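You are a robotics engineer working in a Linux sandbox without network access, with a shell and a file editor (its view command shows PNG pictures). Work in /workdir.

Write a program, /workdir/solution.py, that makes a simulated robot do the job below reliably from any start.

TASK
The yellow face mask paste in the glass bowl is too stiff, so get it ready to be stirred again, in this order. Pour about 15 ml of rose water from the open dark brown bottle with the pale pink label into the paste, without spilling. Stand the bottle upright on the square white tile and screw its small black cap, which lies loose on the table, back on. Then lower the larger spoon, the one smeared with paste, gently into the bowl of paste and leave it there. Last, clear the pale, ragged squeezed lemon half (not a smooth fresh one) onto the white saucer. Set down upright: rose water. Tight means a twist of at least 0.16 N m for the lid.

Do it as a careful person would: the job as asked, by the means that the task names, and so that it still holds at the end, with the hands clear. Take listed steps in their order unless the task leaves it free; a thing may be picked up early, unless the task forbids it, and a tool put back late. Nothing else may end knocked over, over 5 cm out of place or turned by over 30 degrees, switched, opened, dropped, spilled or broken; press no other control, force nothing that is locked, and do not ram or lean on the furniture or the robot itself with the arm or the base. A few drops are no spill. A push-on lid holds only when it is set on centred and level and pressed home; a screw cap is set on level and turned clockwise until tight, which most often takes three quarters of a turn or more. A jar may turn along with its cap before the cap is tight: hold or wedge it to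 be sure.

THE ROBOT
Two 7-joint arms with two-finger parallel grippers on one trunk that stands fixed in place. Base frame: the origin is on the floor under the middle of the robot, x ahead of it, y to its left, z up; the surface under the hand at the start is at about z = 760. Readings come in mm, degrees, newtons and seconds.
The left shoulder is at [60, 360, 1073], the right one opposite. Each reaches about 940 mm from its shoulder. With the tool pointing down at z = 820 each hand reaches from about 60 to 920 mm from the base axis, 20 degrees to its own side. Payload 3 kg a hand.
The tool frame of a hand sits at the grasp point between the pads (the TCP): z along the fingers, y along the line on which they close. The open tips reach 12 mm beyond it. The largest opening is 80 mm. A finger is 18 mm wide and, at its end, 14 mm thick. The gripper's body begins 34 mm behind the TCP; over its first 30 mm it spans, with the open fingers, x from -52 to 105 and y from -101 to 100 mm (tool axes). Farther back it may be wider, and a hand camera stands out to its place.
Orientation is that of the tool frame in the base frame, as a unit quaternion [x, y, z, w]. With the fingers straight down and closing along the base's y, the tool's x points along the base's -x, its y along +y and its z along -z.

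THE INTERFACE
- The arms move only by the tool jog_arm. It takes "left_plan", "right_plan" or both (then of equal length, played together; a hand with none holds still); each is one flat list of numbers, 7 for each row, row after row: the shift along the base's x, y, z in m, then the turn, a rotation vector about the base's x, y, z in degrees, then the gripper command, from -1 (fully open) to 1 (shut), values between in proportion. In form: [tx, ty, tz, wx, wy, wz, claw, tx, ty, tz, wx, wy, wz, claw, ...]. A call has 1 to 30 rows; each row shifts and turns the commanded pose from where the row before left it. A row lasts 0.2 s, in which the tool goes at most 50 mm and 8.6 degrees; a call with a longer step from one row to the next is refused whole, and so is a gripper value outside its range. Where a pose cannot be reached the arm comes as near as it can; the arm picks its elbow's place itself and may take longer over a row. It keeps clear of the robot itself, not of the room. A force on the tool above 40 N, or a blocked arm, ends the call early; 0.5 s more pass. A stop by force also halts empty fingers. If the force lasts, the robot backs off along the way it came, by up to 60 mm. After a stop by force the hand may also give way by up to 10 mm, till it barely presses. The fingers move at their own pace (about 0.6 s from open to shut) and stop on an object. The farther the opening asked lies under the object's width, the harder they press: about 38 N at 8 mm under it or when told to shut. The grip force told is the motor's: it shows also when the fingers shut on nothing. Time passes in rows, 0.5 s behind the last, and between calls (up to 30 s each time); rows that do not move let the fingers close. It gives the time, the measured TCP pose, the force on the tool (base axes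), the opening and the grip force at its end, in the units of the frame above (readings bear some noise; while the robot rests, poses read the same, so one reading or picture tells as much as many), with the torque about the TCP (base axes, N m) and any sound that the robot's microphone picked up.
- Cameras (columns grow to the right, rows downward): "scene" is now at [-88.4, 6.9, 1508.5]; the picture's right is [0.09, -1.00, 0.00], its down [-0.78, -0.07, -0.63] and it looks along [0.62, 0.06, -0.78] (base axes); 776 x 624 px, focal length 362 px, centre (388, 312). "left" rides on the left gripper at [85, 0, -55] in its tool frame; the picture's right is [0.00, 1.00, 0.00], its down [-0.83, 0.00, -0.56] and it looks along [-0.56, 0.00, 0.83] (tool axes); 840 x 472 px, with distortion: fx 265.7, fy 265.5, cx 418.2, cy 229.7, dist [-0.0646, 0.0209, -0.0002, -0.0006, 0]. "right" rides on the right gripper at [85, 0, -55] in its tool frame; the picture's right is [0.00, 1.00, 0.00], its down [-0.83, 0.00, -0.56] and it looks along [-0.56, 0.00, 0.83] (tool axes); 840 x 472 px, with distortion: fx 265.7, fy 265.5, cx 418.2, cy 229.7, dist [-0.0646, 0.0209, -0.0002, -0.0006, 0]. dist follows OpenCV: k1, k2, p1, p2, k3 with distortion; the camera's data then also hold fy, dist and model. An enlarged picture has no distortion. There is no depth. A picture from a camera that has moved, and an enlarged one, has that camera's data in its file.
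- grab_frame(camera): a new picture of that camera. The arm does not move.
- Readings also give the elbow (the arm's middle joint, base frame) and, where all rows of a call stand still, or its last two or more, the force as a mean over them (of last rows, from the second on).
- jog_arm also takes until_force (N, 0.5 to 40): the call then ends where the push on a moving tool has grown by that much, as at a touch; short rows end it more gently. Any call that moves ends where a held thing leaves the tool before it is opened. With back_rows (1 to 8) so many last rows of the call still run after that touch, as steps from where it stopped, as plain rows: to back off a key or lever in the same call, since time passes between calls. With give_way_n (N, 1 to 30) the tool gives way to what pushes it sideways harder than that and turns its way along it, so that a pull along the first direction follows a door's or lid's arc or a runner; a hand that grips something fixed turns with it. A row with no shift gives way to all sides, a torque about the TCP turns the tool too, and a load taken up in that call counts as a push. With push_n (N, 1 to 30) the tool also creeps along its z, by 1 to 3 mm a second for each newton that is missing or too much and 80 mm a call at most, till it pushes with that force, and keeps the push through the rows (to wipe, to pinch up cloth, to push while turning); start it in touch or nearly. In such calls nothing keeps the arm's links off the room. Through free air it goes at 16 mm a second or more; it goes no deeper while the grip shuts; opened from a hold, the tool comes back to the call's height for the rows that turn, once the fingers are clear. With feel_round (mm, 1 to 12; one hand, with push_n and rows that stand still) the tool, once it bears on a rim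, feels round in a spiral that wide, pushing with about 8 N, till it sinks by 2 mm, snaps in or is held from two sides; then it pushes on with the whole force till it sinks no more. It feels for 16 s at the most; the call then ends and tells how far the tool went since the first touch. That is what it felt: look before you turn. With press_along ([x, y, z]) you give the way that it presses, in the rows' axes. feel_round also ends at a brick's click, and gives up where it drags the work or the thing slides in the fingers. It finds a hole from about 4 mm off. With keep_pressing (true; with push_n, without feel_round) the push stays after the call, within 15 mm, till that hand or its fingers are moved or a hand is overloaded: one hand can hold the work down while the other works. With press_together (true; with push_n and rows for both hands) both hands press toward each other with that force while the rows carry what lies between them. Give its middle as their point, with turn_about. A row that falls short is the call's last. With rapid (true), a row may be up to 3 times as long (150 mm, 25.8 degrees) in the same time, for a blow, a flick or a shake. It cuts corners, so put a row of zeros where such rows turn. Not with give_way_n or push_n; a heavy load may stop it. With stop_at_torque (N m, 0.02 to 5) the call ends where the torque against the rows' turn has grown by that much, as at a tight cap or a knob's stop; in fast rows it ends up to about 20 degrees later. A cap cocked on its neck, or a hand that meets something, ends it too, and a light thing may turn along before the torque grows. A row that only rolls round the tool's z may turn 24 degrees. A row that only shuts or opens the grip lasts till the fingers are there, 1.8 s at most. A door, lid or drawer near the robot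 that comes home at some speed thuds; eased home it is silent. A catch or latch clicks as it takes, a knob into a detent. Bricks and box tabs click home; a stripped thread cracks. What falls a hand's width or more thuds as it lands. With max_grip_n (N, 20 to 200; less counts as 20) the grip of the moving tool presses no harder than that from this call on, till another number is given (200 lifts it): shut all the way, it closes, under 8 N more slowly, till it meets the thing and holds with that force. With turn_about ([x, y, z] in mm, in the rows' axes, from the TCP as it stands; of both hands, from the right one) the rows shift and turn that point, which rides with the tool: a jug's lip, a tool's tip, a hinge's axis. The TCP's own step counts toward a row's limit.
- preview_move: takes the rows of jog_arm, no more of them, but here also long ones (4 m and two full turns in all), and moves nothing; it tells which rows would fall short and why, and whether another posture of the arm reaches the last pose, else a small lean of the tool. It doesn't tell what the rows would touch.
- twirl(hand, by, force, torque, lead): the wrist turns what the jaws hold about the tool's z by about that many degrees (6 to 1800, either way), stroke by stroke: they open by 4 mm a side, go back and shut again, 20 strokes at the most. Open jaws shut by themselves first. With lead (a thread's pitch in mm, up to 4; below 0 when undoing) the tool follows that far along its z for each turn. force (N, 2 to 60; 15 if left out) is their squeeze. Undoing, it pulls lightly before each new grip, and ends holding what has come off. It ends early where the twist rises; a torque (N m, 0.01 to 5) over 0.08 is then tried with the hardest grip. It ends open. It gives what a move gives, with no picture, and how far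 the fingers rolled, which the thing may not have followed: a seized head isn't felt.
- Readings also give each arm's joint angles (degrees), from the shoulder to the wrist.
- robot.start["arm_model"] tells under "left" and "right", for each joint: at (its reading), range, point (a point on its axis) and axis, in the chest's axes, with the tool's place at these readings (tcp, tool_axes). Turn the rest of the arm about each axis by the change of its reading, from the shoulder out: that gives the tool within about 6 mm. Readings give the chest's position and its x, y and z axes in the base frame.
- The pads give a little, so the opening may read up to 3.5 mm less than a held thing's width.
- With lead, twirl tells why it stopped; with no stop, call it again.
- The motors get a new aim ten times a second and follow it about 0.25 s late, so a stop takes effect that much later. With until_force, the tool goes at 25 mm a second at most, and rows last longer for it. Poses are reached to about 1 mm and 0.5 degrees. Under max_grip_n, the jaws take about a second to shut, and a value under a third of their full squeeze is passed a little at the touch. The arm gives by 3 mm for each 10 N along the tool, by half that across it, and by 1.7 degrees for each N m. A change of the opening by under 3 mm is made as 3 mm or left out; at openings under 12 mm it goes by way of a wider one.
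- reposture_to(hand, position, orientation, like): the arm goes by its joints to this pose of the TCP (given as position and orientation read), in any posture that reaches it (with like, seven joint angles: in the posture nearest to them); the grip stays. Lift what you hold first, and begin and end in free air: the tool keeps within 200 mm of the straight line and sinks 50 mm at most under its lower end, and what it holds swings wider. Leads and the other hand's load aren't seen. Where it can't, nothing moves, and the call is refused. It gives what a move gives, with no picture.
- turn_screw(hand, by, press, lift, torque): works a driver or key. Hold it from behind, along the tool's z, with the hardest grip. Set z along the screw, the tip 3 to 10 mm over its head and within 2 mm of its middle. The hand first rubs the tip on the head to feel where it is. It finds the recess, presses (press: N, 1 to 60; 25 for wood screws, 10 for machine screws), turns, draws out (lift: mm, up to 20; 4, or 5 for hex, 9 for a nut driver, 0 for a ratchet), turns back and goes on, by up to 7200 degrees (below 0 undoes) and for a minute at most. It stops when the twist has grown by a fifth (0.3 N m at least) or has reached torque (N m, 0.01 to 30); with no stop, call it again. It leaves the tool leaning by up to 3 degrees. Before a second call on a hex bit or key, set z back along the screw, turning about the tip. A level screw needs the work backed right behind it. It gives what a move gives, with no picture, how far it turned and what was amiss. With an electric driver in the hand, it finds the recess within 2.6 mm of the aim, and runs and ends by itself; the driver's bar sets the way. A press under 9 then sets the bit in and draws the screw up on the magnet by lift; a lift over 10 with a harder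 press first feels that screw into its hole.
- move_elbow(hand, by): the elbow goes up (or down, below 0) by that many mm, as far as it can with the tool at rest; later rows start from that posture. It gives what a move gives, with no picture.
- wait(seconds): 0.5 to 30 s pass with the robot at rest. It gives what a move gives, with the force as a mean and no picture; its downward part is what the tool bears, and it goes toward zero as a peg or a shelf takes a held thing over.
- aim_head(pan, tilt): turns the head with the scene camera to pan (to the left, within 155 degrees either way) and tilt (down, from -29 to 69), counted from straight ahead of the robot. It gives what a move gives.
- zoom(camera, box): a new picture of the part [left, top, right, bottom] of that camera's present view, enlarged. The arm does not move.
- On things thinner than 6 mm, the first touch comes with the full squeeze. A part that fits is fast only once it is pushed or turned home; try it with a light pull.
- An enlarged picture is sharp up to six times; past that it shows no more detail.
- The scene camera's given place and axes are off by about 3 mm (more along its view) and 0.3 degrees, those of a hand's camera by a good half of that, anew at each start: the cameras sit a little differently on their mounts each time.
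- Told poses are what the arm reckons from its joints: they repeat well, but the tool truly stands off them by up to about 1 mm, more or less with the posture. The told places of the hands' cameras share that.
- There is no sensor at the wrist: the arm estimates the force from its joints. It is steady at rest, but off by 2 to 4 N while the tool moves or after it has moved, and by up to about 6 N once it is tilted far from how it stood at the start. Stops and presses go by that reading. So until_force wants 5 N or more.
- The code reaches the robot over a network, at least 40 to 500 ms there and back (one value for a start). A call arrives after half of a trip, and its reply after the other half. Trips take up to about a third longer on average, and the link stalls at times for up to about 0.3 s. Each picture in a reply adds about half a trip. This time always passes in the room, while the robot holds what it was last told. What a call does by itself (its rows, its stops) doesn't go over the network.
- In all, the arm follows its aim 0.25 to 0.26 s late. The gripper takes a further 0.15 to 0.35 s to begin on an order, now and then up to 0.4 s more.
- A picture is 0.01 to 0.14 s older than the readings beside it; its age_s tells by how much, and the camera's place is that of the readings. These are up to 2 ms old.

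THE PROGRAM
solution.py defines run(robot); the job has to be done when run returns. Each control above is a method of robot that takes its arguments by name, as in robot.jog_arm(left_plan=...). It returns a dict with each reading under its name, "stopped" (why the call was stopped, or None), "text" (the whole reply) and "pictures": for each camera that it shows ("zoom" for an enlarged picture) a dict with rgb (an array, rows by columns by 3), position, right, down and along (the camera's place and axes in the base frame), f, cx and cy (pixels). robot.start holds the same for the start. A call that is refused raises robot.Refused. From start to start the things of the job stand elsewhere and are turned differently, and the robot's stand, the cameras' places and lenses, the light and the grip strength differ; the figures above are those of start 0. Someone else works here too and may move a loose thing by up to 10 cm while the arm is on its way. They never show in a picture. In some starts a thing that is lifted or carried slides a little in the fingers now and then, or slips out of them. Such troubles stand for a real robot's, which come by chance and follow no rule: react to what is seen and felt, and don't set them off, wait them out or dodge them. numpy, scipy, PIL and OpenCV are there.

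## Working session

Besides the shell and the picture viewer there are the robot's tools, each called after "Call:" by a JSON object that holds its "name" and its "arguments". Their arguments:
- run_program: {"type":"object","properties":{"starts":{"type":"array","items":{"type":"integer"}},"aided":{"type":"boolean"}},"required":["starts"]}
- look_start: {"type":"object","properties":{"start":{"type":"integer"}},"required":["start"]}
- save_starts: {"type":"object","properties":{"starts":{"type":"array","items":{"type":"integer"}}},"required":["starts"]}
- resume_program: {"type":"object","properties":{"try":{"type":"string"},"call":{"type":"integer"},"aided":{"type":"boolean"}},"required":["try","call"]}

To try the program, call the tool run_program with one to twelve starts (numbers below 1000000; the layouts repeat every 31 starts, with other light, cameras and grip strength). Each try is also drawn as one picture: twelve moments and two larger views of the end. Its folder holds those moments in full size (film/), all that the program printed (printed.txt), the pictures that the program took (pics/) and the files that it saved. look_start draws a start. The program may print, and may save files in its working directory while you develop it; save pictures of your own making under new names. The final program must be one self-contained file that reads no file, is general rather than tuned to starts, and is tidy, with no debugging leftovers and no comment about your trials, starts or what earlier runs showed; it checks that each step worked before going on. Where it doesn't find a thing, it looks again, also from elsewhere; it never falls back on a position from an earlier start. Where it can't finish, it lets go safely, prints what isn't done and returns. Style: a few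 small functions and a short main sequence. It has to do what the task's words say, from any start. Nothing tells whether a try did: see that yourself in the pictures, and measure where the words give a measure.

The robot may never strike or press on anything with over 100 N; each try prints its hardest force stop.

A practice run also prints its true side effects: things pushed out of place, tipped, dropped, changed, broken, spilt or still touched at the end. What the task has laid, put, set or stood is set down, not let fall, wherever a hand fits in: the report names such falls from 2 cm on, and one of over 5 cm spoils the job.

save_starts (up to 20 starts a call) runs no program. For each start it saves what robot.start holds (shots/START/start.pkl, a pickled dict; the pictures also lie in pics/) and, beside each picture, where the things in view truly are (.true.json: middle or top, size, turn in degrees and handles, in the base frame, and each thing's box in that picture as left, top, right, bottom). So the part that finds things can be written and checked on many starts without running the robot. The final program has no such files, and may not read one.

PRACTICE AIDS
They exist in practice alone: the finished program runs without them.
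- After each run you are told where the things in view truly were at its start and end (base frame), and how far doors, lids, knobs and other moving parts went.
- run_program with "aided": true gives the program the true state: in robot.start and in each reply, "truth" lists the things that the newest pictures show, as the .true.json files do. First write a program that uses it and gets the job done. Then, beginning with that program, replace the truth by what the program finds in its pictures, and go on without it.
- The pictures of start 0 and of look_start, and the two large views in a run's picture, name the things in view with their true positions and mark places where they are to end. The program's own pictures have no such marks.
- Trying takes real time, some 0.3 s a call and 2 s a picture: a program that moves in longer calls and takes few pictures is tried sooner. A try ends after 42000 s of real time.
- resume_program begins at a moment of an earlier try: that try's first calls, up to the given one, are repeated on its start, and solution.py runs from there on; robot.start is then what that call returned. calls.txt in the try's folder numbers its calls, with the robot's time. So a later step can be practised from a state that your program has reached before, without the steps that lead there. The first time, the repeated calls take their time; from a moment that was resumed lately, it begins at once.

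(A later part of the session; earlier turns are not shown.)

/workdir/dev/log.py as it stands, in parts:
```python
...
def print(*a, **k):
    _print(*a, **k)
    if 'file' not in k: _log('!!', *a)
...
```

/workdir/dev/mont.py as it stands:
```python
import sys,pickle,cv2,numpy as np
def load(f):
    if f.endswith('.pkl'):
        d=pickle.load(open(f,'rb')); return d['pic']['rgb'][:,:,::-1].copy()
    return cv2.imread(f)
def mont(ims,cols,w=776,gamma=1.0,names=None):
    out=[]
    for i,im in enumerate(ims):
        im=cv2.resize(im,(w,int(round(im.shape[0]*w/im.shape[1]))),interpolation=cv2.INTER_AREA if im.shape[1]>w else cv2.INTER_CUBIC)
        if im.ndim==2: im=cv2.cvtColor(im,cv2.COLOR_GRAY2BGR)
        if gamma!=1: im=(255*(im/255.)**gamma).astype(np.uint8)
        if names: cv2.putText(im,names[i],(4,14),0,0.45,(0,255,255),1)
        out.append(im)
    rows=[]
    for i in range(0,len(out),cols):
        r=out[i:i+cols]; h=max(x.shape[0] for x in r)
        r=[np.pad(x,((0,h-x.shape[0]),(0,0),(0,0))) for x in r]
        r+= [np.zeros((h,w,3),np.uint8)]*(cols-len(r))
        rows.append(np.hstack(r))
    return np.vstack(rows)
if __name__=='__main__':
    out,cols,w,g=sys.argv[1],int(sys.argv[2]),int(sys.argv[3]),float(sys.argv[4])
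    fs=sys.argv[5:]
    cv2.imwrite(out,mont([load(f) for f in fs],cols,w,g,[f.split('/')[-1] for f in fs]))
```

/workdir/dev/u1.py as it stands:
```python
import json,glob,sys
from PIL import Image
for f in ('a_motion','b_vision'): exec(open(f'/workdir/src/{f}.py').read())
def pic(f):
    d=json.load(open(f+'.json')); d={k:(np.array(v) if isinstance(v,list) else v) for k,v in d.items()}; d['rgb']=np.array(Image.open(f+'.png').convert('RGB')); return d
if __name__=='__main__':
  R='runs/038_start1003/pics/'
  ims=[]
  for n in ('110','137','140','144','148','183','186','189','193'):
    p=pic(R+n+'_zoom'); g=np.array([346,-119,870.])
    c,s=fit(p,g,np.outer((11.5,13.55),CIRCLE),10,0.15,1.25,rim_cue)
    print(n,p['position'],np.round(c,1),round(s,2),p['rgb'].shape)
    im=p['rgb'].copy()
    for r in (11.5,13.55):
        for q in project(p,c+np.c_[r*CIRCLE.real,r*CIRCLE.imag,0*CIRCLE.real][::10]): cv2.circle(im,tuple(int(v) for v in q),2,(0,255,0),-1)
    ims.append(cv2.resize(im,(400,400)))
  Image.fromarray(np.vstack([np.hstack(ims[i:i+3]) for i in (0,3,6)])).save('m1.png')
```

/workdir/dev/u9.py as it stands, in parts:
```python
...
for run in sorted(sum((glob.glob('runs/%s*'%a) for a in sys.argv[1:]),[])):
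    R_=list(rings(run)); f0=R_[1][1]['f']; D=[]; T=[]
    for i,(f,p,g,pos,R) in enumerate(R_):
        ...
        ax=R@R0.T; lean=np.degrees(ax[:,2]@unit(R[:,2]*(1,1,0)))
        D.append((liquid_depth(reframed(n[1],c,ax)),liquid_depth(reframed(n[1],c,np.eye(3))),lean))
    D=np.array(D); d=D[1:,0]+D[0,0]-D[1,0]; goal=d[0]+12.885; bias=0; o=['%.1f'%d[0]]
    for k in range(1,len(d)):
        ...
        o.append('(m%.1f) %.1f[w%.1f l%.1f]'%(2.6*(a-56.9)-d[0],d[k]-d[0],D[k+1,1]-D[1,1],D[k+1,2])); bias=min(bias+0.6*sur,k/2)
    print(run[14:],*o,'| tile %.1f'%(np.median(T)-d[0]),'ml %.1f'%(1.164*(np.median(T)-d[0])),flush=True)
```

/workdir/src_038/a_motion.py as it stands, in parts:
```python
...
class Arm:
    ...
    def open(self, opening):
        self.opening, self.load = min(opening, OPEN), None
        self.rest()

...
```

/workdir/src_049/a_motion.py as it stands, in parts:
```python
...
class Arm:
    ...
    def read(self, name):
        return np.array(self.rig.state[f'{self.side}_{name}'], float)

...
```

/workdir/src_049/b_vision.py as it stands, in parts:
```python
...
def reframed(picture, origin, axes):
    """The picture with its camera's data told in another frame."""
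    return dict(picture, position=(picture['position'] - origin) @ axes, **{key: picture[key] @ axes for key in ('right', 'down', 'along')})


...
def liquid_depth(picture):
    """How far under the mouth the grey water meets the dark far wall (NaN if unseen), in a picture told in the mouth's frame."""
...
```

Call:
{"name": "run_program", "arguments": {"starts": [1062,1063,1064,1065,1066,1067,1068,1069,1070,1071,1072,1088]}}

```text
start 1062: the program ran to its end; ended at 596 s after 293 calls; force stops 0; side effects: none; picture: runs/049_start1062/film.png
truly, at the start (base frame, mm): rose water bottle middle [589.0, -31.0, 811.0], turned -142.0 degrees; glass mixing bowl middle [830.0, -14.0, 784.0], turned -128.0 degrees; white test tile middle [467.0, -246.0, 763.0], turned 138.0 degrees; dessert spoon middle [373.0, 185.0, 767.0], turned -172.0 degrees; squeezed lemon half middle [568.0, 125.0, 775.0]; saucer middle [753.0, 207.0, 770.0], turned 67.0 degrees; lid middle [390.0, 10.0, 770.0], turned 90.0 degrees; dial middle [415.0, 485.0, 808.0], turned to 0.0 degrees (shut 0.0, open 355.0); empty glass bowl middle [575.0, 475.0, 784.0], turned 90.0 degrees; kitchen timer middle [415.0, 485.0, 777.0], turned 70.0 degrees; teaspoon middle [435.0, -435.0, 767.0], turned 98.0 degrees; fresh lemon half middle [735.0, -355.0, 774.0]; lid middle [305.0, -455.0, 841.0], turned 110.0 degrees; lid middle [565.0, 600.0, 842.0], turned 90.0 degrees; cornflour tub middle [305.0, -455.0, 801.0], turned 110.0 degrees; small glass jar middle [565.0, 600.0, 803.0], turned 90.0 degrees
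truly, at the end (base frame, mm): rose water bottle middle [468.0, -248.0, 818.0], turned -167.0 degrees; glass mixing bowl middle [830.0, -14.0, 784.0], turned -128.0 degrees; white test tile middle [467.0, -246.0, 763.0], turned 138.0 degrees; dessert spoon middle [781.0, -15.0, 803.0], turned 1.0 degrees; squeezed lemon half middle [755.0, 205.0, 779.0]; saucer middle [754.0, 207.0, 770.0], turned 67.0 degrees; lid middle [305.0, -455.0, 841.0], turned 110.0 degrees; lid middle [310.0, -575.0, 852.0], turned 125.0 degrees; dial middle [415.0, 485.0, 808.0], turned to 0.0 degrees (shut 0.0, open 355.0); lid middle [425.0, -585.0, 829.0], turned 130.0 degrees; lid middle [468.0, -248.0, 863.0], turned 134.0 degrees; cornflour tub middle [305.0, -455.0, 801.0], turned 110.0 degrees; kitchen timer middle [415.0, 485.0, 777.0], turned 70.0 degrees; lid middle [565.0, 600.0, 842.0], turned 90.0 degrees; teaspoon middle [435.0, -435.0, 767.0], turned 98.0 degrees; honey jar middle [310.0, -575.0, 808.0], turned 125.0 degrees
truly, parts that move: dial turns from 0 (shut) to 355 (open) degrees: 0 at the start, 0 to 0 on the way, 0 at the end; kitchen scale tare button slides from 0 (shut) to 2 (open) mm: -0 at the start, -0 to -0 on the way, -0 at the end
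Done.

start 1063: the program ran to its end; ended at 546 s after 358 calls; force stops 0; side effects: none; picture: runs/049_start1063/film.png
truly, at the start (base frame, mm): rose water bottle middle [557.0, -31.0, 811.0], turned -62.0 degrees; glass mixing bowl middle [852.0, -106.0, 784.0], turned -126.0 degrees; white test tile middle [475.0, -225.0, 763.0], turned 71.0 degrees; dessert spoon middle [433.0, 155.0, 767.0], turned -142.0 degrees; squeezed lemon half middle [618.0, 75.0, 775.0]; saucer middle [668.0, 268.0, 770.0], turned -10.0 degrees; dial middle [465.0, 435.0, 808.0], turned to 0.0 degrees (shut 0.0, open 355.0); kitchen timer middle [465.0, 435.0, 777.0], turned 70.0 degrees; empty glass bowl middle [625.0, 425.0, 784.0], turned 90.0 degrees; lid middle [440.0, -40.0, 770.0], turned 90.0 degrees; lid middle [615.0, 550.0, 842.0], turned 90.0 degrees
truly, at the end (base frame, mm): rose water bottle middle [476.0, -226.0, 818.0], turned -72.0 degrees; glass mixing bowl middle [852.0, -106.0, 784.0], turned -126.0 degrees; white test tile middle [475.0, -225.0, 763.0], turned 71.0 degrees; dessert spoon middle [815.0, -73.0, 803.0], turned -40.0 degrees; squeezed lemon half middle [671.0, 266.0, 779.0]; saucer middle [668.0, 268.0, 770.0], turned -10.0 degrees; lid middle [355.0, -505.0, 841.0], turned 110.0 degrees; dial middle [465.0, 435.0, 808.0], turned to 0.0 degrees (shut 0.0, open 355.0); lid middle [360.0, -625.0, 852.0], turned 125.0 degrees; cornflour tub middle [355.0, -505.0, 801.0], turned 110.0 degrees; lid middle [476.0, -226.0, 863.0], turned 160.0 degrees; kitchen timer middle [465.0, 435.0, 777.0], turned 70.0 degrees; lid middle [475.0, -635.0, 829.0], turned 130.0 degrees; teaspoon middle [485.0, -485.0, 767.0], turned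 98.0 degrees; lid middle [615.0, 550.0, 842.0], turned 90.0 degrees; honey jar middle [360.0, -625.0, 808.0], turned 125.0 degrees
truly, parts that move: dial turns from 0 (shut) to 355 (open) degrees: 0 at the start, 0 to 0 on the way, 0 at the end; kitchen scale tare button slides from 0 (shut) to 2 (open) mm: -0 at the start, -0 to -0 on the way, -0 at the end
Trying to pour the rose water: the bottle does not sit right in the fingers
Trying to lay the spoon in the bowl: the left arm has stopped in row 4 (left hand): the held thing left the tool; the commanded pose is now the measured one
Done.

start 1064: the program ran to its end; ended at 530 s after 284 calls; force stops 0; side effects: none; picture: runs/049_start1064/film.png
truly, at the start (base frame, mm): rose water bottle middle [789.0, -266.0, 811.0], turned 94.0 degrees; glass mixing bowl middle [658.0, -287.0, 784.0], turned -80.0 degrees; white test tile middle [495.0, -322.0, 763.0], turned -6.0 degrees; dessert spoon middle [507.0, -2.0, 767.0], turned 145.0 degrees; squeezed lemon half middle [718.0, -25.0, 775.0]; saucer middle [736.0, 158.0, 770.0], turned -156.0 degrees; lid middle [455.0, -605.0, 841.0], turned 110.0 degrees; cornflour tub middle [455.0, -605.0, 801.0], turned 110.0 degrees; lid middle [540.0, -140.0, 770.0], turned 90.0 degrees; teaspoon middle [585.0, -585.0, 767.0], turned 98.0 degrees; dial middle [565.0, 335.0, 808.0], turned to 0.0 degrees (shut 0.0, open 355.0); empty glass bowl middle [725.0, 325.0, 784.0], turned 90.0 degrees; lid middle [460.0, -725.0, 852.0], turned 125.0 degrees; kitchen timer middle [565.0, 335.0, 777.0], turned 70.0 degrees
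truly, at the end (base frame, mm): rose water bottle middle [495.0, -322.0, 818.0], turned 94.0 degrees; glass mixing bowl middle [658.0, -287.0, 784.0], turned -80.0 degrees; white test tile middle [495.0, -322.0, 763.0], turned -6.0 degrees; dessert spoon middle [610.0, -278.0, 803.0], turned -11.0 degrees; squeezed lemon half middle [741.0, 155.0, 779.0]; saucer middle [736.0, 158.0, 770.0], turned -156.0 degrees; lid middle [495.0, -322.0, 863.0], turned 170.0 degrees; lid middle [455.0, -605.0, 841.0], turned 110.0 degrees; cornflour tub middle [455.0, -605.0, 801.0], turned 110.0 degrees; dial middle [565.0, 335.0, 808.0], turned to 0.0 degrees (shut 0.0, open 355.0); kitchen scale middle [515.0, 485.0, 769.0], turned 90.0 degrees; lid middle [460.0, -725.0, 852.0], turned 125.0 degrees; kitchen timer middle [565.0, 335.0, 777.0], turned 70.0 degrees; kitchen scale tare button middle [601.0, 540.0, 779.0], slid to -0.0 (shut 0.0, open 2.0); teaspoon middle [585.0, -585.0, 767.0], turned 98.0 degrees; lid middle [715.0, 450.0, 842.0], turned 90.0 degrees
truly, parts that move: dial turns from 0 (shut) to 355 (open) degrees: 0 at the start, 0 to 0 on the way, 0 at the end; kitchen scale tare button slides from 0 (shut) to 2 (open) mm: -0 at the start, -0 to -0 on the way, -0 at the end
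Trying to lay the spoon in the bowl: the spoon seems to have been moved
Done.

start 1065: the program ran to its end; ended at 406 s after 277 calls; force stops 0; side effects: none; picture: runs/049_start1065/film.png
truly, at the start (base frame, mm): rose water bottle middle [374.0, -246.0, 811.0], turned -125.0 degrees; glass mixing bowl middle [758.0, -163.0, 784.0], turned -123.0 degrees; white test tile middle [343.0, -118.0, 763.0], turned 6.0 degrees; dessert spoon middle [474.0, 294.0, 767.0], turned -171.0 degrees; squeezed lemon half middle [568.0, 125.0, 775.0]; saucer middle [771.0, 237.0, 770.0], turned 98.0 degrees; fresh lemon half middle [735.0, -355.0, 774.0]; lid middle [390.0, 10.0, 770.0], turned 90.0 degrees; teaspoon middle [435.0, -435.0, 767.0], turned 98.0 degrees; fresh lemon half middle [756.0, -445.0, 773.0]; lemon juicer middle [560.0, -550.0, 797.0], turned 120.0 degrees; lid middle [305.0, -455.0, 841.0], turned 110.0 degrees; lid middle [425.0, -585.0, 829.0], turned 130.0 degrees; dial middle [415.0, 485.0, 808.0], turned to 0.0 degrees (shut 0.0, open 355.0); empty glass bowl middle [575.0, 475.0, 784.0], turned 90.0 degrees; lemon middle [750.0, -560.0, 788.0], turned 160.0 degrees
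truly, at the end (base frame, mm): rose water bottle middle [344.0, -119.0, 818.0], turned -75.0 degrees; glass mixing bowl middle [758.0, -163.0, 784.0], turned -123.0 degrees; white test tile middle [343.0, -118.0, 763.0], turned 6.0 degrees; dessert spoon middle [712.0, -146.0, 803.0], turned -20.0 degrees; squeezed lemon half middle [774.0, 236.0, 779.0]; saucer middle [772.0, 237.0, 770.0], turned 98.0 degrees; lid middle [305.0, -455.0, 841.0], turned 110.0 degrees; lid middle [310.0, -575.0, 852.0], turned 125.0 degrees; dial middle [415.0, 485.0, 808.0], turned to 0.0 degrees (shut 0.0, open 355.0); lid middle [425.0, -585.0, 829.0], turned 130.0 degrees; cornflour tub middle [305.0, -455.0, 801.0], turned 110.0 degrees; kitchen timer middle [415.0, 485.0, 777.0], turned 70.0 degrees; teaspoon middle [435.0, -435.0, 767.0], turned 98.0 degrees; lid middle [565.0, 600.0, 842.0], turned 90.0 degrees; honey jar middle [310.0, -575.0, 808.0], turned 125.0 degrees; turmeric jar middle [425.0, -585.0, 796.0], turned 130.0 degrees
truly, parts that move: dial turns from 0 (shut) to 355 (open) degrees: 0 at the start, 0 to 0 on the way, 0 at the end; kitchen scale tare button slides from 0 (shut) to 2 (open) mm: -0 at the start, -0 to -0 on the way, -0 at the end
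Done.

start 1066: the program ran to its end; ended at 507 s after 301 calls; force stops 0; side effects: none; picture: runs/049_start1066/film.png
truly, at the start (base frame, mm): rose water bottle middle [718.0, -142.0, 811.0], turned -77.0 degrees; glass mixing bowl middle [822.0, -74.0, 784.0], turned -171.0 degrees; white test tile middle [636.0, -45.0, 763.0], turned -170.0 degrees; dessert spoon middle [423.0, 257.0, 767.0], turned 121.0 degrees; squeezed lemon half middle [668.0, 125.0, 775.0]; saucer middle [890.0, 276.0, 770.0], turned 117.0 degrees; teaspoon middle [535.0, -435.0, 767.0], turned 98.0 degrees; lid middle [405.0, -455.0, 841.0], turned 110.0 degrees; cornflour tub middle [405.0, -455.0, 801.0], turned 110.0 degrees; dial middle [515.0, 485.0, 808.0], turned to 0.0 degrees (shut 0.0, open 355.0); lid middle [490.0, 10.0, 770.0], turned 90.0 degrees; kitchen timer middle [515.0, 485.0, 777.0], turned 70.0 degrees; fresh lemon half middle [835.0, -355.0, 774.0]; lid middle [525.0, -585.0, 829.0], turned 130.0 degrees; lid middle [410.0, -575.0, 852.0], turned 125.0 degrees; lemon juicer middle [660.0, -550.0, 797.0], turned 120.0 degrees
truly, at the end (base frame, mm): rose water bottle middle [637.0, -45.0, 818.0], turned -77.0 degrees; glass mixing bowl middle [822.0, -74.0, 784.0], turned -171.0 degrees; white test tile middle [636.0, -45.0, 763.0], turned -170.0 degrees; dessert spoon middle [773.0, -74.0, 803.0], turned -1.0 degrees; squeezed lemon half middle [879.0, 273.0, 779.0]; saucer middle [889.0, 276.0, 770.0], turned 117.0 degrees; lid middle [405.0, -455.0, 841.0], turned 110.0 degrees; lid middle [410.0, -575.0, 852.0], turned 125.0 degrees; cornflour tub middle [405.0, -455.0, 801.0], turned 110.0 degrees; dial middle [515.0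, 485.0, 808.0], turned to 0.0 degrees (shut 0.0, open 355.0); lid middle [525.0, -585.0, 829.0], turned 130.0 degrees; honey jar middle [410.0, -575.0, 808.0], turned 125.0 degrees; kitchen timer middle [515.0, 485.0, 777.0], turned 70.0 degrees; teaspoon middle [535.0, -435.0, 767.0], turned 98.0 degrees; turmeric jar middle [525.0, -585.0, 796.0], turned 130.0 degrees; kitchen scale middle [465.0, 635.0, 769.0], turned 90.0 degrees
truly, parts that move: dial turns from 0 (shut) to 355 (open) degrees: 0 at the start, 0 to 0 on the way, 0 at the end; kitchen scale tare button slides from 0 (shut) to 2 (open) mm: -0 at the start, -0 to -0 on the way, -0 at the end
Done.

start 1067: the program ran to its end; ended at 695 s after 422 calls; force stops 1, the hardest at 50 N; side effects: none; picture: runs/049_start1067/film.png
truly, at the start (base frame, mm): rose water bottle middle [655.0, -112.0, 811.0], turned -118.0 degrees; glass mixing bowl middle [583.0, 106.0, 784.0], turned 90.0 degrees; white test tile middle [533.0, -128.0, 763.0], turned -38.0 degrees; dessert spoon middle [545.0, 301.0, 767.0], turned -54.0 degrees; squeezed lemon half middle [718.0, 125.0, 775.0]; saucer middle [877.0, 80.0, 770.0], turned -98.0 degrees; dial middle [565.0, 485.0, 808.0], turned to 0.0 degrees (shut 0.0, open 355.0); lid middle [540.0, 10.0, 770.0], turned 90.0 degrees; lid middle [455.0, -455.0, 841.0], turned 110.0 degrees; kitchen timer middle [565.0, 485.0, 777.0], turned 70.0 degrees; cornflour tub middle [455.0, -455.0, 801.0], turned 110.0 degrees; teaspoon middle [585.0, -435.0, 767.0], turned 98.0 degrees; empty glass bowl middle [725.0, 475.0, 784.0], turned 90.0 degrees; lid middle [460.0, -575.0, 852.0], turned 125.0 degrees
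truly, at the end (base frame, mm): rose water bottle middle [533.0, -129.0, 818.0], turned -115.0 degrees; glass mixing bowl middle [583.0, 106.0, 784.0], turned 90.0 degrees; white test tile middle [533.0, -128.0, 763.0], turned -38.0 degrees; dessert spoon middle [584.0, 155.0, 803.0], turned -90.0 degrees; squeezed lemon half middle [866.0, 81.0, 779.0]; saucer middle [876.0, 82.0, 770.0], turned -98.0 degrees; lid middle [455.0, -455.0, 841.0], turned 110.0 degrees; lid middle [460.0, -575.0, 852.0], turned 125.0 degrees; cornflour tub middle [455.0, -455.0, 801.0], turned 110.0 degrees; honey jar middle [460.0, -575.0, 808.0], turned 125.0 degrees; dial middle [565.0, 485.0, 808.0], turned to 0.0 degrees (shut 0.0, open 355.0); lid middle [575.0, -585.0, 829.0], turned 130.0 degrees; kitchen timer middle [565.0, 485.0, 777.0], turned 70.0 degrees; teaspoon middle [585.0, -435.0, 767.0], turned 98.0 degrees; turmeric jar middle [575.0, -585.0, 796.0], turned 130.0 degrees; kitchen scale middle [515.0, 635.0, 769.0], turned 90.0 degrees
truly, parts that move: dial turns from 0 (shut) to 355 (open) degrees: 0 at the start, 0 to 0 on the way, 0 at the end
Trying to screw the cap on: the cap does not go onto the neck
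While clearing the hands: the left arm has stopped in row 3 (right hand): the force on the tool passed its limit at 50 N (the readings are from after the stop); the commanded pose is now the measured one
Done.

start 1068: the program ran to its end; ended at 554 s after 305 calls; force stops 0; side effects: none; picture: runs/049_start1068/film.png
truly, at the start (base frame, mm): rose water bottle middle [479.0, -176.0, 811.0], turned 162.0 degrees; glass mixing bowl middle [625.0, -88.0, 784.0], turned 17.0 degrees; white test tile middle [369.0, -153.0, 763.0], turned -90.0 degrees; dessert spoon middle [412.0, 160.0, 767.0], turned 179.0 degrees; squeezed lemon half middle [568.0, 125.0, 775.0]; saucer middle [756.0, 130.0, 770.0], turned 151.0 degrees; teaspoon middle [435.0, -435.0, 767.0], turned 98.0 degrees; fresh lemon half middle [735.0, -355.0, 774.0]; lid middle [305.0, -455.0, 841.0], turned 110.0 degrees; lid middle [390.0, 10.0, 770.0], turned 90.0 degrees; cornflour tub middle [305.0, -455.0, 801.0], turned 110.0 degrees; fresh lemon half middle [755.0, -445.0, 773.0]; lemon juicer middle [560.0, -550.0, 797.0], turned 120.0 degrees; lid middle [425.0, -585.0, 829.0], turned 130.0 degrees; dial middle [415.0, 485.0, 808.0], turned to 0.0 degrees (shut 0.0, open 355.0); empty glass bowl middle [575.0, 475.0, 784.0], turned 90.0 degrees
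truly, at the end (base frame, mm): rose water bottle middle [369.0, -154.0, 818.0], turned 174.0 degrees; glass mixing bowl middle [625.0, -88.0, 784.0], turned 17.0 degrees; white test tile middle [369.0, -153.0, 763.0], turned -90.0 degrees; dessert spoon middle [674.0, -90.0, 803.0], turned -180.0 degrees; squeezed lemon half middle [754.0, 130.0, 779.0]; saucer middle [756.0, 130.0, 770.0], turned 151.0 degrees; lid middle [305.0, -455.0, 841.0], turned 110.0 degrees; lid middle [310.0, -575.0, 852.0], turned 125.0 degrees; dial middle [415.0, 485.0, 808.0], turned to 0.0 degrees (shut 0.0, open 355.0); lid middle [425.0, -585.0, 829.0], turned 130.0 degrees; cornflour tub middle [305.0, -455.0, 801.0], turned 110.0 degrees; kitchen timer middle [415.0, 485.0, 777.0], turned 70.0 degrees; teaspoon middle [435.0, -435.0, 767.0], turned 98.0 degrees; lid middle [565.0, 600.0, 842.0], turned 90.0 degrees; honey jar middle [310.0, -575.0, 808.0], turned 125.0 degrees; turmeric jar middle [425.0, -585.0, 796.0], turned 130.0 degrees
truly, parts that move: dial turns from 0 (shut) to 355 (open) degrees: 0 at the start, 0 to 0 on the way, 0 at the end; kitchen scale tare button slides from 0 (shut) to 2 (open) mm: -0 at the start, -0 to -0 on the way, -0 at the end
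Trying to lay the spoon in the bowl: the spoon seems to have been moved
Done.

start 1069: the program ran to its end; ended at 503 s after 294 calls; force stops 0; side effects: none; picture: runs/049_start1069/film.png
truly, at the start (base frame, mm): rose water bottle middle [431.0, -128.0, 811.0], turned 102.0 degrees; glass mixing bowl middle [812.0, -84.0, 784.0], turned 22.0 degrees; white test tile middle [658.0, -213.0, 763.0], turned -76.0 degrees; dessert spoon middle [489.0, 281.0, 767.0], turned -143.0 degrees; squeezed lemon half middle [618.0, 75.0, 775.0]; saucer middle [710.0, 251.0, 770.0], turned 69.0 degrees; dial middle [465.0, 435.0, 808.0], turned to 0.0 degrees (shut 0.0, open 355.0); lid middle [440.0, -40.0, 770.0], turned 90.0 degrees; kitchen timer middle [465.0, 435.0, 777.0], turned 70.0 degrees; empty glass bowl middle [625.0, 425.0, 784.0], turned 90.0 degrees; teaspoon middle [485.0, -485.0, 767.0], turned 98.0 degrees; lid middle [355.0, -505.0, 841.0], turned 110.0 degrees; fresh lemon half middle [785.0, -405.0, 774.0]; lid middle [615.0, 550.0, 842.0], turned 90.0 degrees
truly, at the end (base frame, mm): rose water bottle middle [659.0, -213.0, 818.0], turned 102.0 degrees; glass mixing bowl middle [812.0, -84.0, 784.0], turned 22.0 degrees; white test tile middle [658.0, -213.0, 763.0], turned -76.0 degrees; dessert spoon middle [861.0, -82.0, 802.0], turned -178.0 degrees; squeezed lemon half middle [708.0, 251.0, 779.0]; saucer middle [710.0, 251.0, 770.0], turned 69.0 degrees; lid middle [355.0, -505.0, 841.0], turned 110.0 degrees; dial middle [465.0, 435.0, 808.0], turned to 0.0 degrees (shut 0.0, open 355.0); lid middle [360.0, -625.0, 852.0], turned 125.0 degrees; cornflour tub middle [355.0, -505.0, 801.0], turned 110.0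 degrees; kitchen timer middle [465.0, 435.0, 777.0], turned 70.0 degrees; lid middle [475.0, -635.0, 829.0], turned 130.0 degrees; teaspoon middle [485.0, -485.0, 767.0], turned 98.0 degrees; lid middle [615.0, 550.0, 842.0], turned 90.0 degrees; honey jar middle [360.0, -625.0, 808.0], turned 125.0 degrees; kitchen scale middle [415.0, 585.0, 769.0], turned 90.0 degrees
truly, parts that move: dial turns from 0 (shut) to 355 (open) degrees: 0 at the start, 0 to 0 on the way, 0 at the end; kitchen scale tare button slides from 0 (shut) to 2 (open) mm: -0 at the start, -0 to -0 on the way, -0 at the end
Done.

start 1070: the program ran to its end; ended at 719 s after 340 calls; force stops 0; side effects: none; picture: runs/049_start1070/film.png
truly, at the start (base frame, mm): rose water bottle middle [474.0, -230.0, 811.0], turned -76.0 degrees; glass mixing bowl middle [827.0, 1.0, 784.0], turned 44.0 degrees; white test tile middle [716.0, -187.0, 763.0], turned -134.0 degrees; dessert spoon middle [588.0, -83.0, 767.0], turned -73.0 degrees; squeezed lemon half middle [668.0, 125.0, 775.0]; saucer middle [825.0, 231.0, 770.0], turned 62.0 degrees; lid middle [405.0, -455.0, 841.0], turned 110.0 degrees; lid middle [490.0, 10.0, 770.0], turned 90.0 degrees; cornflour tub middle [405.0, -455.0, 801.0], turned 110.0 degrees; teaspoon middle [535.0, -435.0, 767.0], turned 98.0 degrees; lid middle [410.0, -575.0, 852.0], turned 125.0 degrees; lid middle [525.0, -585.0, 829.0], turned 130.0 degrees; dial middle [515.0, 485.0, 808.0], turned to 0.0 degrees (shut 0.0, open 355.0)
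truly, at the end (base frame, mm): rose water bottle middle [717.0, -187.0, 818.0], turned -117.0 degrees; glass mixing bowl middle [827.0, 1.0, 784.0], turned 44.0 degrees; white test tile middle [716.0, -187.0, 763.0], turned -134.0 degrees; dessert spoon middle [792.0, -33.0, 803.0], turned 40.0 degrees; squeezed lemon half middle [822.0, 233.0, 779.0]; saucer middle [824.0, 231.0, 770.0], turned 62.0 degrees; lid middle [405.0, -455.0, 841.0], turned 110.0 degrees; lid middle [410.0, -575.0, 852.0], turned 125.0 degrees; cornflour tub middle [405.0, -455.0, 801.0], turned 110.0 degrees; dial middle [515.0, 485.0, 808.0], turned to 0.0 degrees (shut 0.0, open 355.0); lid middle [525.0, -585.0, 829.0], turned 130.0 degrees; honey jar middle [410.0, -575.0, 808.0], turned 125.0 degrees; kitchen timer middle [515.0, 485.0, 777.0], turned 70.0 degrees; teaspoon middle [535.0, -435.0, 767.0], turned 98.0 degrees; turmeric jar middle [525.0, -585.0, 796.0], turned 130.0 degrees; kitchen scale middle [465.0, 635.0, 769.0], turned 90.0 degrees
truly, parts that move: dial turns from 0 (shut) to 355 (open) degrees: 0 at the start, 0 to 0 on the way, 0 at the end; kitchen scale tare button slides from 0 (shut) to 2 (open) mm: -0 at the start, -0 to -0 on the way, -0 at the end
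Trying to screw the cap on: the left arm has stopped in row 6 (left hand): the held thing left the tool; the commanded pose is now the measured one
Done.

start 1071: the program ran to its end; ended at 468 s after 282 calls; force stops 0; side effects: none; picture: runs/049_start1071/film.png
truly, at the start (base frame, mm): rose water bottle middle [661.0, -123.0, 811.0], turned 40.0 degrees; glass mixing bowl middle [790.0, -23.0, 784.0], turned 23.0 degrees; white test tile middle [478.0, -196.0, 763.0], turned 5.0 degrees; dessert spoon middle [318.0, 214.0, 767.0], turned 52.0 degrees; squeezed lemon half middle [568.0, 125.0, 775.0]; saucer middle [751.0, 243.0, 770.0], turned -33.0 degrees; fresh lemon half middle [735.0, -355.0, 774.0]; fresh lemon half middle [755.0, -445.0, 773.0]; teaspoon middle [435.0, -435.0, 767.0], turned 98.0 degrees; lemon juicer middle [560.0, -550.0, 797.0], turned 120.0 degrees; lemon middle [750.0, -560.0, 788.0], turned 160.0 degrees; empty glass bowl middle [575.0, 475.0, 784.0], turned 90.0 degrees; lid middle [305.0, -455.0, 841.0], turned 110.0 degrees; lid middle [425.0, -585.0, 829.0], turned 130.0 degrees; dial middle [415.0, 485.0, 808.0], turned to 0.0 degrees (shut 0.0, open 355.0); lid middle [565.0, 600.0, 842.0], turned 90.0 degrees
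truly, at the end (base frame, mm): rose water bottle middle [479.0, -193.0, 818.0], turned 31.0 degrees; glass mixing bowl middle [790.0, -23.0, 784.0], turned 23.0 degrees; white test tile middle [478.0, -196.0, 763.0], turned 5.0 degrees; dessert spoon middle [752.0, 8.0, 803.0], turned -39.0 degrees; squeezed lemon half middle [755.0, 242.0, 779.0]; saucer middle [752.0, 242.0, 770.0], turned -33.0 degrees; lid middle [305.0, -455.0, 841.0], turned 110.0 degrees; lid middle [310.0, -575.0, 852.0], turned 125.0 degrees; dial middle [415.0, 485.0, 808.0], turned to 0.0 degrees (shut 0.0, open 355.0); lid middle [425.0, -585.0, 829.0], turned 130.0 degrees; cornflour tub middle [305.0, -455.0, 801.0], turned 110.0 degrees; kitchen timer middle [415.0, 485.0, 777.0], turned 70.0 degrees; teaspoon middle [435.0, -435.0, 767.0], turned 98.0 degrees; lid middle [565.0, 600.0, 842.0], turned 90.0 degrees; honey jar middle [310.0, -575.0, 808.0], turned 125.0 degrees; turmeric jar middle [425.0, -585.0, 796.0], turned 130.0 degrees
truly, parts that move: dial turns from 0 (shut) to 355 (open) degrees: 0 at the start, 0 to 0 on the way, 0 at the end; kitchen scale tare button slides from 0 (shut) to 2 (open) mm: -0 at the start, -0 to -0 on the way, -0 at the end
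Done.

start 1072: the program ran to its end; ended at 428 s after 270 calls; force stops 0; side effects: none; picture: runs/049_start1072/film.png
truly, at the start (base frame, mm): rose water bottle middle [691.0, -83.0, 811.0], turned -84.0 degrees; glass mixing bowl middle [676.0, -238.0, 784.0], turned 68.0 degrees; white test tile middle [419.0, -311.0, 763.0], turned 157.0 degrees; dessert spoon middle [354.0, 216.0, 767.0], turned -55.0 degrees; squeezed lemon half middle [568.0, 25.0, 775.0]; saucer middle [814.0, 116.0, 770.0], turned -167.0 degrees; fresh lemon half middle [735.0, -455.0, 774.0]; teaspoon middle [435.0, -535.0, 767.0], turned 98.0 degrees; fresh lemon half middle [756.0, -545.0, 773.0]; empty glass bowl middle [575.0, 375.0, 784.0], turned 90.0 degrees; lid middle [390.0, -90.0, 770.0], turned 90.0 degrees; lid middle [305.0, -555.0, 841.0], turned 110.0 degrees; lemon juicer middle [560.0, -650.0, 797.0], turned 120.0 degrees; cornflour tub middle [305.0, -555.0, 801.0], turned 110.0 degrees; lid middle [565.0, 500.0, 842.0], turned 90.0 degrees
truly, at the end (base frame, mm): rose water bottle middle [420.0, -311.0, 818.0], turned -105.0 degrees; glass mixing bowl middle [676.0, -238.0, 784.0], turned 68.0 degrees; white test tile middle [419.0, -311.0, 763.0], turned 157.0 degrees; dessert spoon middle [724.0, -246.0, 803.0], turned 169.0 degrees; squeezed lemon half middle [813.0, 119.0, 779.0]; saucer middle [813.0, 116.0, 770.0], turned -167.0 degrees; lid middle [420.0, -311.0, 863.0], turned 126.0 degrees; lid middle [305.0, -555.0, 841.0], turned 110.0 degrees; dial middle [415.0, 385.0, 808.0], turned to 0.0 degrees (shut 0.0, open 355.0); lid middle [565.0, 500.0, 842.0], turned 90.0 degrees; kitchen timer middle [415.0, 385.0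, 777.0], turned 70.0 degrees; cornflour tub middle [305.0, -555.0, 801.0], turned 110.0 degrees; kitchen scale middle [365.0, 535.0, 769.0], turned 90.0 degrees; teaspoon middle [435.0, -535.0, 767.0], turned 98.0 degrees; lid middle [310.0, -675.0, 852.0], turned 125.0 degrees; small glass jar middle [565.0, 500.0, 803.0], turned 90.0 degrees
truly, parts that move: dial turns from 0 (shut) to 355 (open) degrees: 0 at the start, 0 to 0 on the way, 0 at the end; kitchen scale tare button slides from 0 (shut) to 2 (open) mm: -0 at the start, -0 to -0 on the way, -0 at the end
Done.

start 1088: the program ran to its end; ended at 538 s after 368 calls; force stops 0; side effects: none; picture: runs/049_start1088/film.png
truly, at the start (base frame, mm): rose water bottle middle [373.0, -97.0, 811.0], turned -30.0 degrees; glass mixing bowl middle [771.0, -71.0, 784.0], turned -132.0 degrees; white test tile middle [519.0, -190.0, 763.0], turned 81.0 degrees; dessert spoon middle [396.0, 273.0, 767.0], turned -35.0 degrees; squeezed lemon half middle [568.0, 125.0, 775.0]; saucer middle [765.0, 193.0, 770.0], turned -170.0 degrees; dial middle [415.0, 485.0, 808.0], turned to 0.0 degrees (shut 0.0, open 355.0); empty glass bowl middle [575.0, 475.0, 784.0], turned 90.0 degrees; kitchen timer middle [415.0, 485.0, 777.0], turned 70.0 degrees; lid middle [390.0, 10.0, 770.0], turned 90.0 degrees; lid middle [565.0, 600.0, 842.0], turned 90.0 degrees; lid middle [305.0, -455.0, 841.0], turned 110.0 degrees; teaspoon middle [435.0, -435.0, 767.0], turned 98.0 degrees; small glass jar middle [565.0, 600.0, 803.0], turned 90.0 degrees
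truly, at the end (base frame, mm): rose water bottle middle [518.0, -188.0, 818.0], turned -25.0 degrees; glass mixing bowl middle [771.0, -71.0, 784.0], turned -132.0 degrees; white test tile middle [519.0, -190.0, 763.0], turned 81.0 degrees; dessert spoon middle [762.0, -23.0, 803.0], turned -79.0 degrees; squeezed lemon half middle [767.0, 193.0, 779.0]; saucer middle [764.0, 194.0, 770.0], turned -169.0 degrees; lid middle [305.0, -455.0, 841.0], turned 110.0 degrees; lid middle [310.0, -575.0, 852.0], turned 125.0 degrees; dial middle [415.0, 485.0, 808.0], turned to 0.0 degrees (shut 0.0, open 355.0); lid middle [425.0, -585.0, 829.0], turned 130.0 degrees; cornflour tub middle [305.0, -455.0, 801.0], turned 110.0 degrees; kitchen timer middle [415.0, 485.0, 777.0], turned 70.0 degrees; lid middle [565.0, 600.0, 842.0], turned 90.0 degrees; teaspoon middle [435.0, -435.0, 767.0], turned 98.0 degrees; honey jar middle [310.0, -575.0, 808.0], turned 125.0 degrees; turmeric jar middle [425.0, -585.0, 796.0], turned 130.0 degrees
truly, parts that move: dial turns from 0 (shut) to 355 (open) degrees: 0 at the start, 0 to 0 on the way, 0 at the end; kitchen scale tare button slides from 0 (shut) to 2 (open) mm: -0 at the start, -0 to -0 on the way, -0 at the end
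Trying to lay the spoon in the bowl: the right arm has stopped in row 5 (right hand): the held thing left the tool; the commanded pose is now the measured one
Trying to lay the spoon in the bowl: the spoon seems to have been moved
Done.
```

View /workdir/runs/049_start1067/film.png

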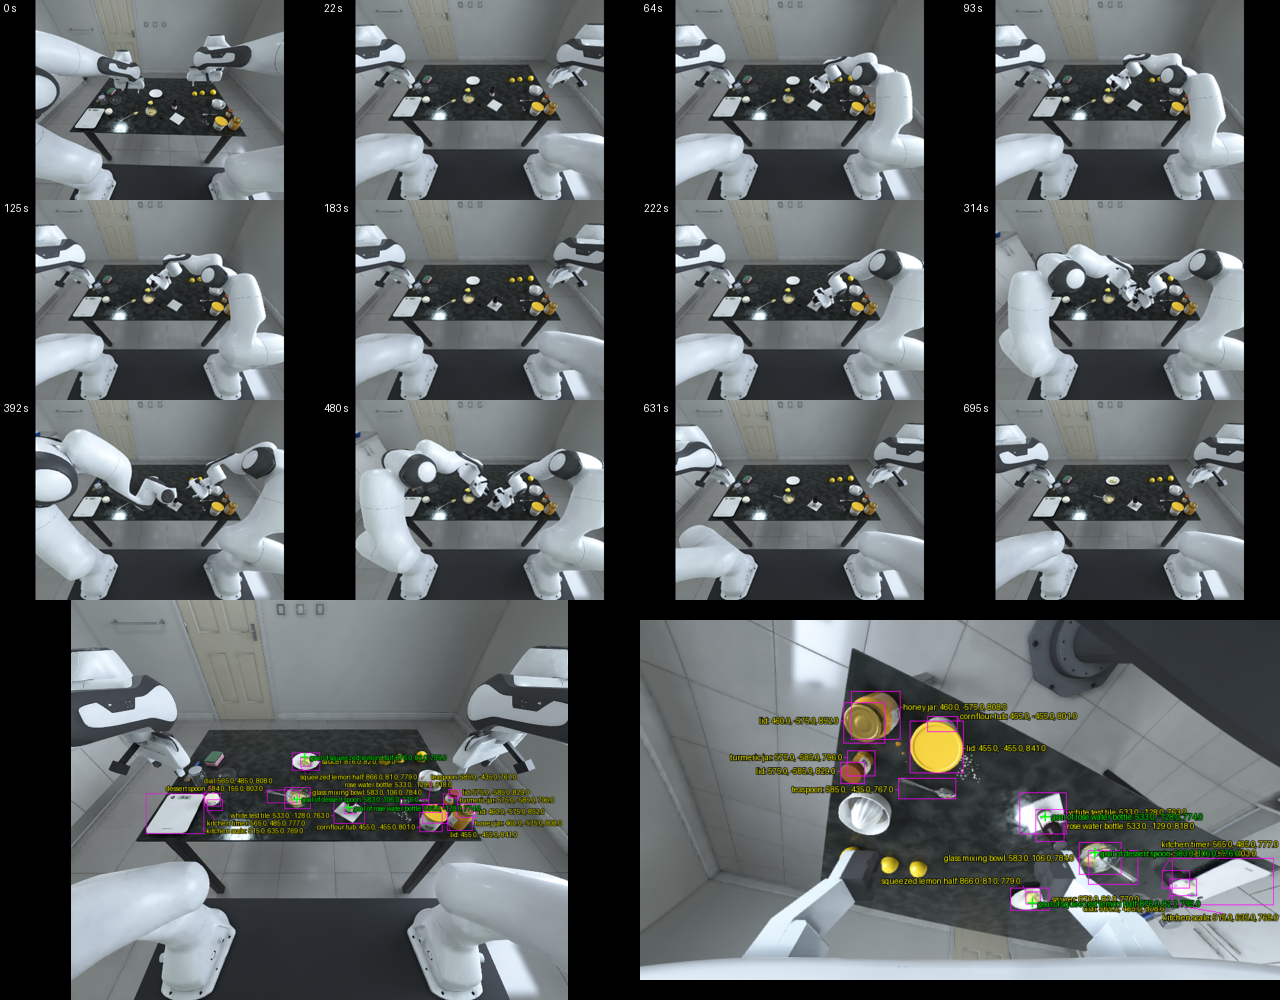

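```bash
cd /workdir; sed -i "s/R_=list(rings(run)); f0=R_\[1\]\[1\]\['f'\]; D=\[\]; T=\[\]/R_=list(rings(run)); f0=R_[1][1]['f']; D=[]; T=[]; first=None/" dev/u9.py && python - <<'E'
s=open('/workdir/dev/u9.py').read()
s=s.replace("liquid_depth(reframed(n[1],c,np.eye(3))),lean))\n","liquid_depth(reframed(n[1],c,np.eye(3))),lean)); first=first or D[0][0]\n").replace("'ml %.1f'%(1.164*(np.median(T)-d[0]))","'ml %.1f'%(1.164*(np.nanmedian(T)-first))")
open('/workdir/dev/u9.py','w').write(s)
E
timeout 500 python dev/u9.py 049 045_start1057; awk 'NR>140 && NR<270 {printf "%s:%s:%s ", $1,$2,substr($4,1,4)}' runs/049_start1067/calls.txt; echo; python - <<'E'
import json,glob,numpy as np
for f in sorted(glob.glob('/workdir/runs/049_start1067/pics/*_right.json')+glob.glob('/workdir/runs/049_start1067/pics/*_left.json')):
    n=int(f.split('/')[-1][:3])
    if 150<n<370: print(f.split('/')[-1][:5],np.round(json.load(open(f))['position']).astype(int),end='; ')
E
```

```text
1057 58.6 | tile -0.3 ml 13.3
1062 59.1 (m9.0) 9.4[w11.1 l0.4] (m12.7) 9.9[w11.1 l0.3] (m14.4) 12.9[w14.1 l0.2] | tile 14.3 ml 16.6
1063 69.8 | tile -0.4 ml 20.8
1064 50.6 (m9.0) 11.6[w12.1 l0.1] | tile 10.7 ml 12.5
1065 52.9 (m9.0) 9.4[w10.8 l0.4] (m12.7) 14.6[w13.6 l-0.2] | tile 14.2 ml 16.5
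1066 54.3 (m9.0) 8.5[w8.4 l0.0] (m13.2) 11.8[w14.6 l0.6] (m13.8) 15.4[w17.6 l0.5] | tile 15.3 ml 17.8
1067 50.1 (m9.0) 8.0[w7.1 l-0.4] (m13.5) 10.6[w9.4 l-0.4] (m14.9) 12.3[w10.4 l-0.6] | tile 12.6 ml 14.7
1068 59.2 (m9.0) 9.7[w10.2 l0.1] (m12.5) 12.1[w12.9 l0.2] | tile 12.3 ml 14.3
1069 60.6 (m9.0) 10.0[w9.1 l-0.2] (m12.3) 11.8[w12.8 l0.2] (m12.9) 12.9[w12.6 l-0.1] | tile 13.0 ml 15.1
1070 45.9 (m9.0) 10.1[w9.1 l-0.3] (m12.2) 13.6[w12.7 l-0.3] | tile 12.7 ml 14.8
1071 60.3 (m9.0) 9.2[w10.9 l0.6] (m12.8) 12.0[w11.9 l0.1] | tile 13.0 ml 15.1
1072 49.5 (m9.0) 9.1[w10.1 l0.1] (m12.8) 15.0[w15.3 l-0.0] | tile 14.7 ml 17.1
1088 57.8 (m9.0) 8.5[w7.3 l-0.3] (m13.2) 11.3[w10.5 l-0.1] (m14.1) 14.8[w12.4 l-0.5] | tile 13.8 ml 16.1
141:233.9:jog_ 142:233.9:grab 143:234.1:zoom 144:237.2:jog_ 145:239.2:jog_ 146:241.1:jog_ 147:241.3:prev 148:247.9:jog_ 149:254.1:jog_ 150:257.0:jog_ 151:258.2:jog_ 152:258.3:grab 153:258.4:zoom 154:259.9:jog_ 155:262.9:jog_ 156:264.1:jog_ 157:264.2:grab 158:264.3:zoom 159:272.9:jog_ 160:274.0:jog_ 161:274.1:grab 162:274.2:zoom 163:276.1:jog_ 164:276.9:jog_ 165:276.9:grab 166:277.1:zoom 167:278.8:jog_ 168:280.1:jog_ 169:281.7:jog_ 170:282.9:jog_ 171:282.9:grab 172:283.0:zoom 173:284.6:jog_ 174:287.5:jog_ 175:288.7:jog_ 176:288.8:grab 177:288.9:zoom 178:298.1:jog_ 179:299.3:jog_ 180:299.4:grab 181:299.5:zoom 182:301.2:jog_ 183:302.0:jog_ 184:302.0:grab 185:302.1:zoom 186:303.9:jog_ 187:305.4:jog_ 188:307.0:jog_ 189:308.1:jog_ 190:308.2:grab 191:308.3:zoom 192:309.9:jog_ 193:312.9:jog_ 194:314.0:jog_ 195:314.1:grab 196:314.2:zoom 197:323.0:jog_ 198:324.1:jog_ 199:324.2:grab 200:324.3:zoom 201:326.1:jog_ 202:326.9:jog_ 203:326.9:grab 204:327.1:zoom 205:328.8:jog_ 206:330.4:jog_ 207:331.9:jog_ 208:333.1:jog_ 209:333.2:grab 210:333.3:zoom 211:334.8:jog_ 212:337.8:jog_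 213:339.0:jog_ 214:339.0:grab 215:339.1:zoom 216:348.2:jog_ 217:349.4:jog_ 218:349.4:grab 219:349.5:zoom 220:351.5:jog_ 221:352.3:jog_ 222:352.3:grab 223:352.4:zoom 224:354.2:jog_ 225:355.8:jog_ 226:357.4:jog_ 227:358.1:jog_ 228:359.3:jog_ 229:360.1:jog_ 230:361.4:jog_ 231:363.0:jog_ 232:364.0:jog_ 233:364.7:jog_ 234:371.4:jog_ 235:377.5:jog_ 236:382.7:jog_ 237:383.8:jog_ 238:385.6:jog_ 239:386.8:jog_ 240:387.5:jog_ 241:388.3:jog_ 242:389.9:jog_ 243:390.6:jog_ 244:392.0:jog_ 245:399.4:jog_ 246:401.1:jog_ 247:402.3:jog_ 248:407.9:jog_ 249:408.9:aim_ 250:409.0:grab 251:409.1:zoom 252:412.8:zoom 253:413.6:zoom 254:415.0:zoom 255:415.4:zoom 256:415.7:zoom 257:418.8:zoom 258:419.6:zoom 259:425.5:prev 260:431.9:jog_ 261:431.9:grab 262:432.1:zoom 263:434.1:jog_ 264:434.1:grab 265:434.3:zoom 266:436.9:jog_ 267:437.0:grab 268:437.1:zoom 269:439.4:jog_ 
152_r [ 564 -212  946]; 155_r [ 537 -143  917]; 159_r [ 539 -143  917]; 165_l [ 463   -8 1020]; 169_l [506   6 917]; 180_r [ 539 -143  917]; 186_r [ 539 -143  917]; 190_r [ 536 -142  918]; 195_r [ 536 -142  917]; 201_r [ 536 -142  917]; 206_r [ 536 -142  917]; 211_r [ 536 -142  917]; 215_r [ 536 -142  917]; 221_r [ 536 -142  917]; 227_r [ 536 -142  917]; 231_r [ 535 -142  917]; 235_r [ 535 -142  917]; 242_r [ 535 -142  917]; 247_r [ 535 -142  917]; 251_r [ 536 -142  917]; 256_r [ 536 -142  917]; 298_r [ 565 -213 1058]; 301_r [ 566 -214  946]; 304_r [ 540 -142  918]; 308_r [ 541 -144  917]; 314_l [ 465   -7 1020]; 317_l [508   8 917]; 328_r [ 540 -144  917]; 333_r [ 540 -144  917]; 337_r [ 537 -144  917]; 341_r [ 538 -144  917]; 
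```

```bash
cd /workdir && P=runs/049_start1067/pics; python dev/mont.py m1.png 4 320 0.6 $P/166_zoom.png $P/170_zoom.png $P/181_zoom.png $P/187_zoom.png $P/191_zoom.png $P/196_zoom.png $P/202_zoom.png $P/257_zoom.png $P/318_zoom.png $P/329_zoom.png $P/334_zoom.png $P/342_zoom.png; python dev/mont.py m2.png 2 640 0.7 $P/180_right.png $P/195_right.png $P/328_right.png $P/341_right.png; cat dev/u2.py | head -40; cat dev/u3.py
```

```text
# builds a set of close mouth pictures
import pickle,glob,sys
exec(open('dev/u1.py').read().split("if __name__")[0])
MOUTH = np.array([-2.5, 0, 53]) @ aim(0, 22)
def toolpose(p):
    a=np.arctan2(0.56,0.83); a=np.radians(34)
    C=np.array([[0,1,0],[-np.cos(a),0,-np.sin(a)],[-np.sin(a),0,np.cos(a)]])
    R=np.array([p['right'],p['down'],p['along']]).T@C
    return p['position']-R@(85,0,-55),R
def rings(run):
    s=pic(run+'/pics/000_right'); e=mounting_error(reframed(s,*toolpose(s))); last=None
    for f in sorted(glob.glob(run+'/pics/*.png')):
        f=f[:-4]; cam=f.split('_')[-1]
        if cam!='zoom': last=cam; continue
        if last!='right': continue
        p=pic(f); pos,R=toolpose(p); g=pos+R@MOUTH; p['position']=p['position']+R@e
        u=project(p,g); h,w=p['rgb'].shape[:2]
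        if abs(R[2,2]+0.375)<0.03 and abs(u[0]-w/2)<110 and abs(u[1]-h/2)<110: yield f,p,g,pos,R
if __name__=='__main__':
  D=[]
  for f in sorted(glob.glob('runs/*/*_ring.pkl')):
    d=pickle.load(open(f,'rb'))
    if len(d.get('outlines',d.get('radii',())))!=2: continue
    t=d['truth'].get('rose water bottle')
    D.append(dict(f=f[5:],pic={k:v for k,v in d['pic'].items() if k!='whole'},guess=d['centre'],z=t and t.get('foot_top_z')[1],w=d['state']['right_width']))
  print(len(D))
  for run in sorted(glob.glob('runs/038*')):
    o=[]
    for f,p,g,pos,R in rings(run):
        o.append((f[-8:-5],int(p['f'])))
    print(run,o)
  pickle.dump(D,open('/tmp/rings.pkl','wb'))
  from collections import Counter; print(Counter(d['f'][:3] for d in D), sum(d['z'] is None for d in D))
exec(open('dev/u2.py').read().split("if __name__=='__main__':\n  D")[0])
for run in sorted(sum((glob.glob('runs/%s*'%a) for a in sys.argv[1:]),[])):
    R_=list(rings(run)); f0=R_[1][1]['f']; o=[]; S=[]
    for f,p,g,pos,R in R_:
        if abs(p['f']/f0-1)>0.02: continue
        c,s=fit(p,g,np.outer((11.5,13.55),CIRCLE),10,0.15,1.25,rim_cue)
        standing=g[2]<873
        d=liquid_depth(reframed(p,c,np.eye(3)))
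        o.append('%s:%s%.1f/%.2f/d%.1f'%(f[-8:-5],'z' if standing else 'h',c[2] if standing else c[2]-g[2],s,d))
        if standing: S.append(d)
    print(run[5:],*o,'\n   ML',np.round(1.164*(np.array(S[2:])-S[1]),1),flush=True)
```

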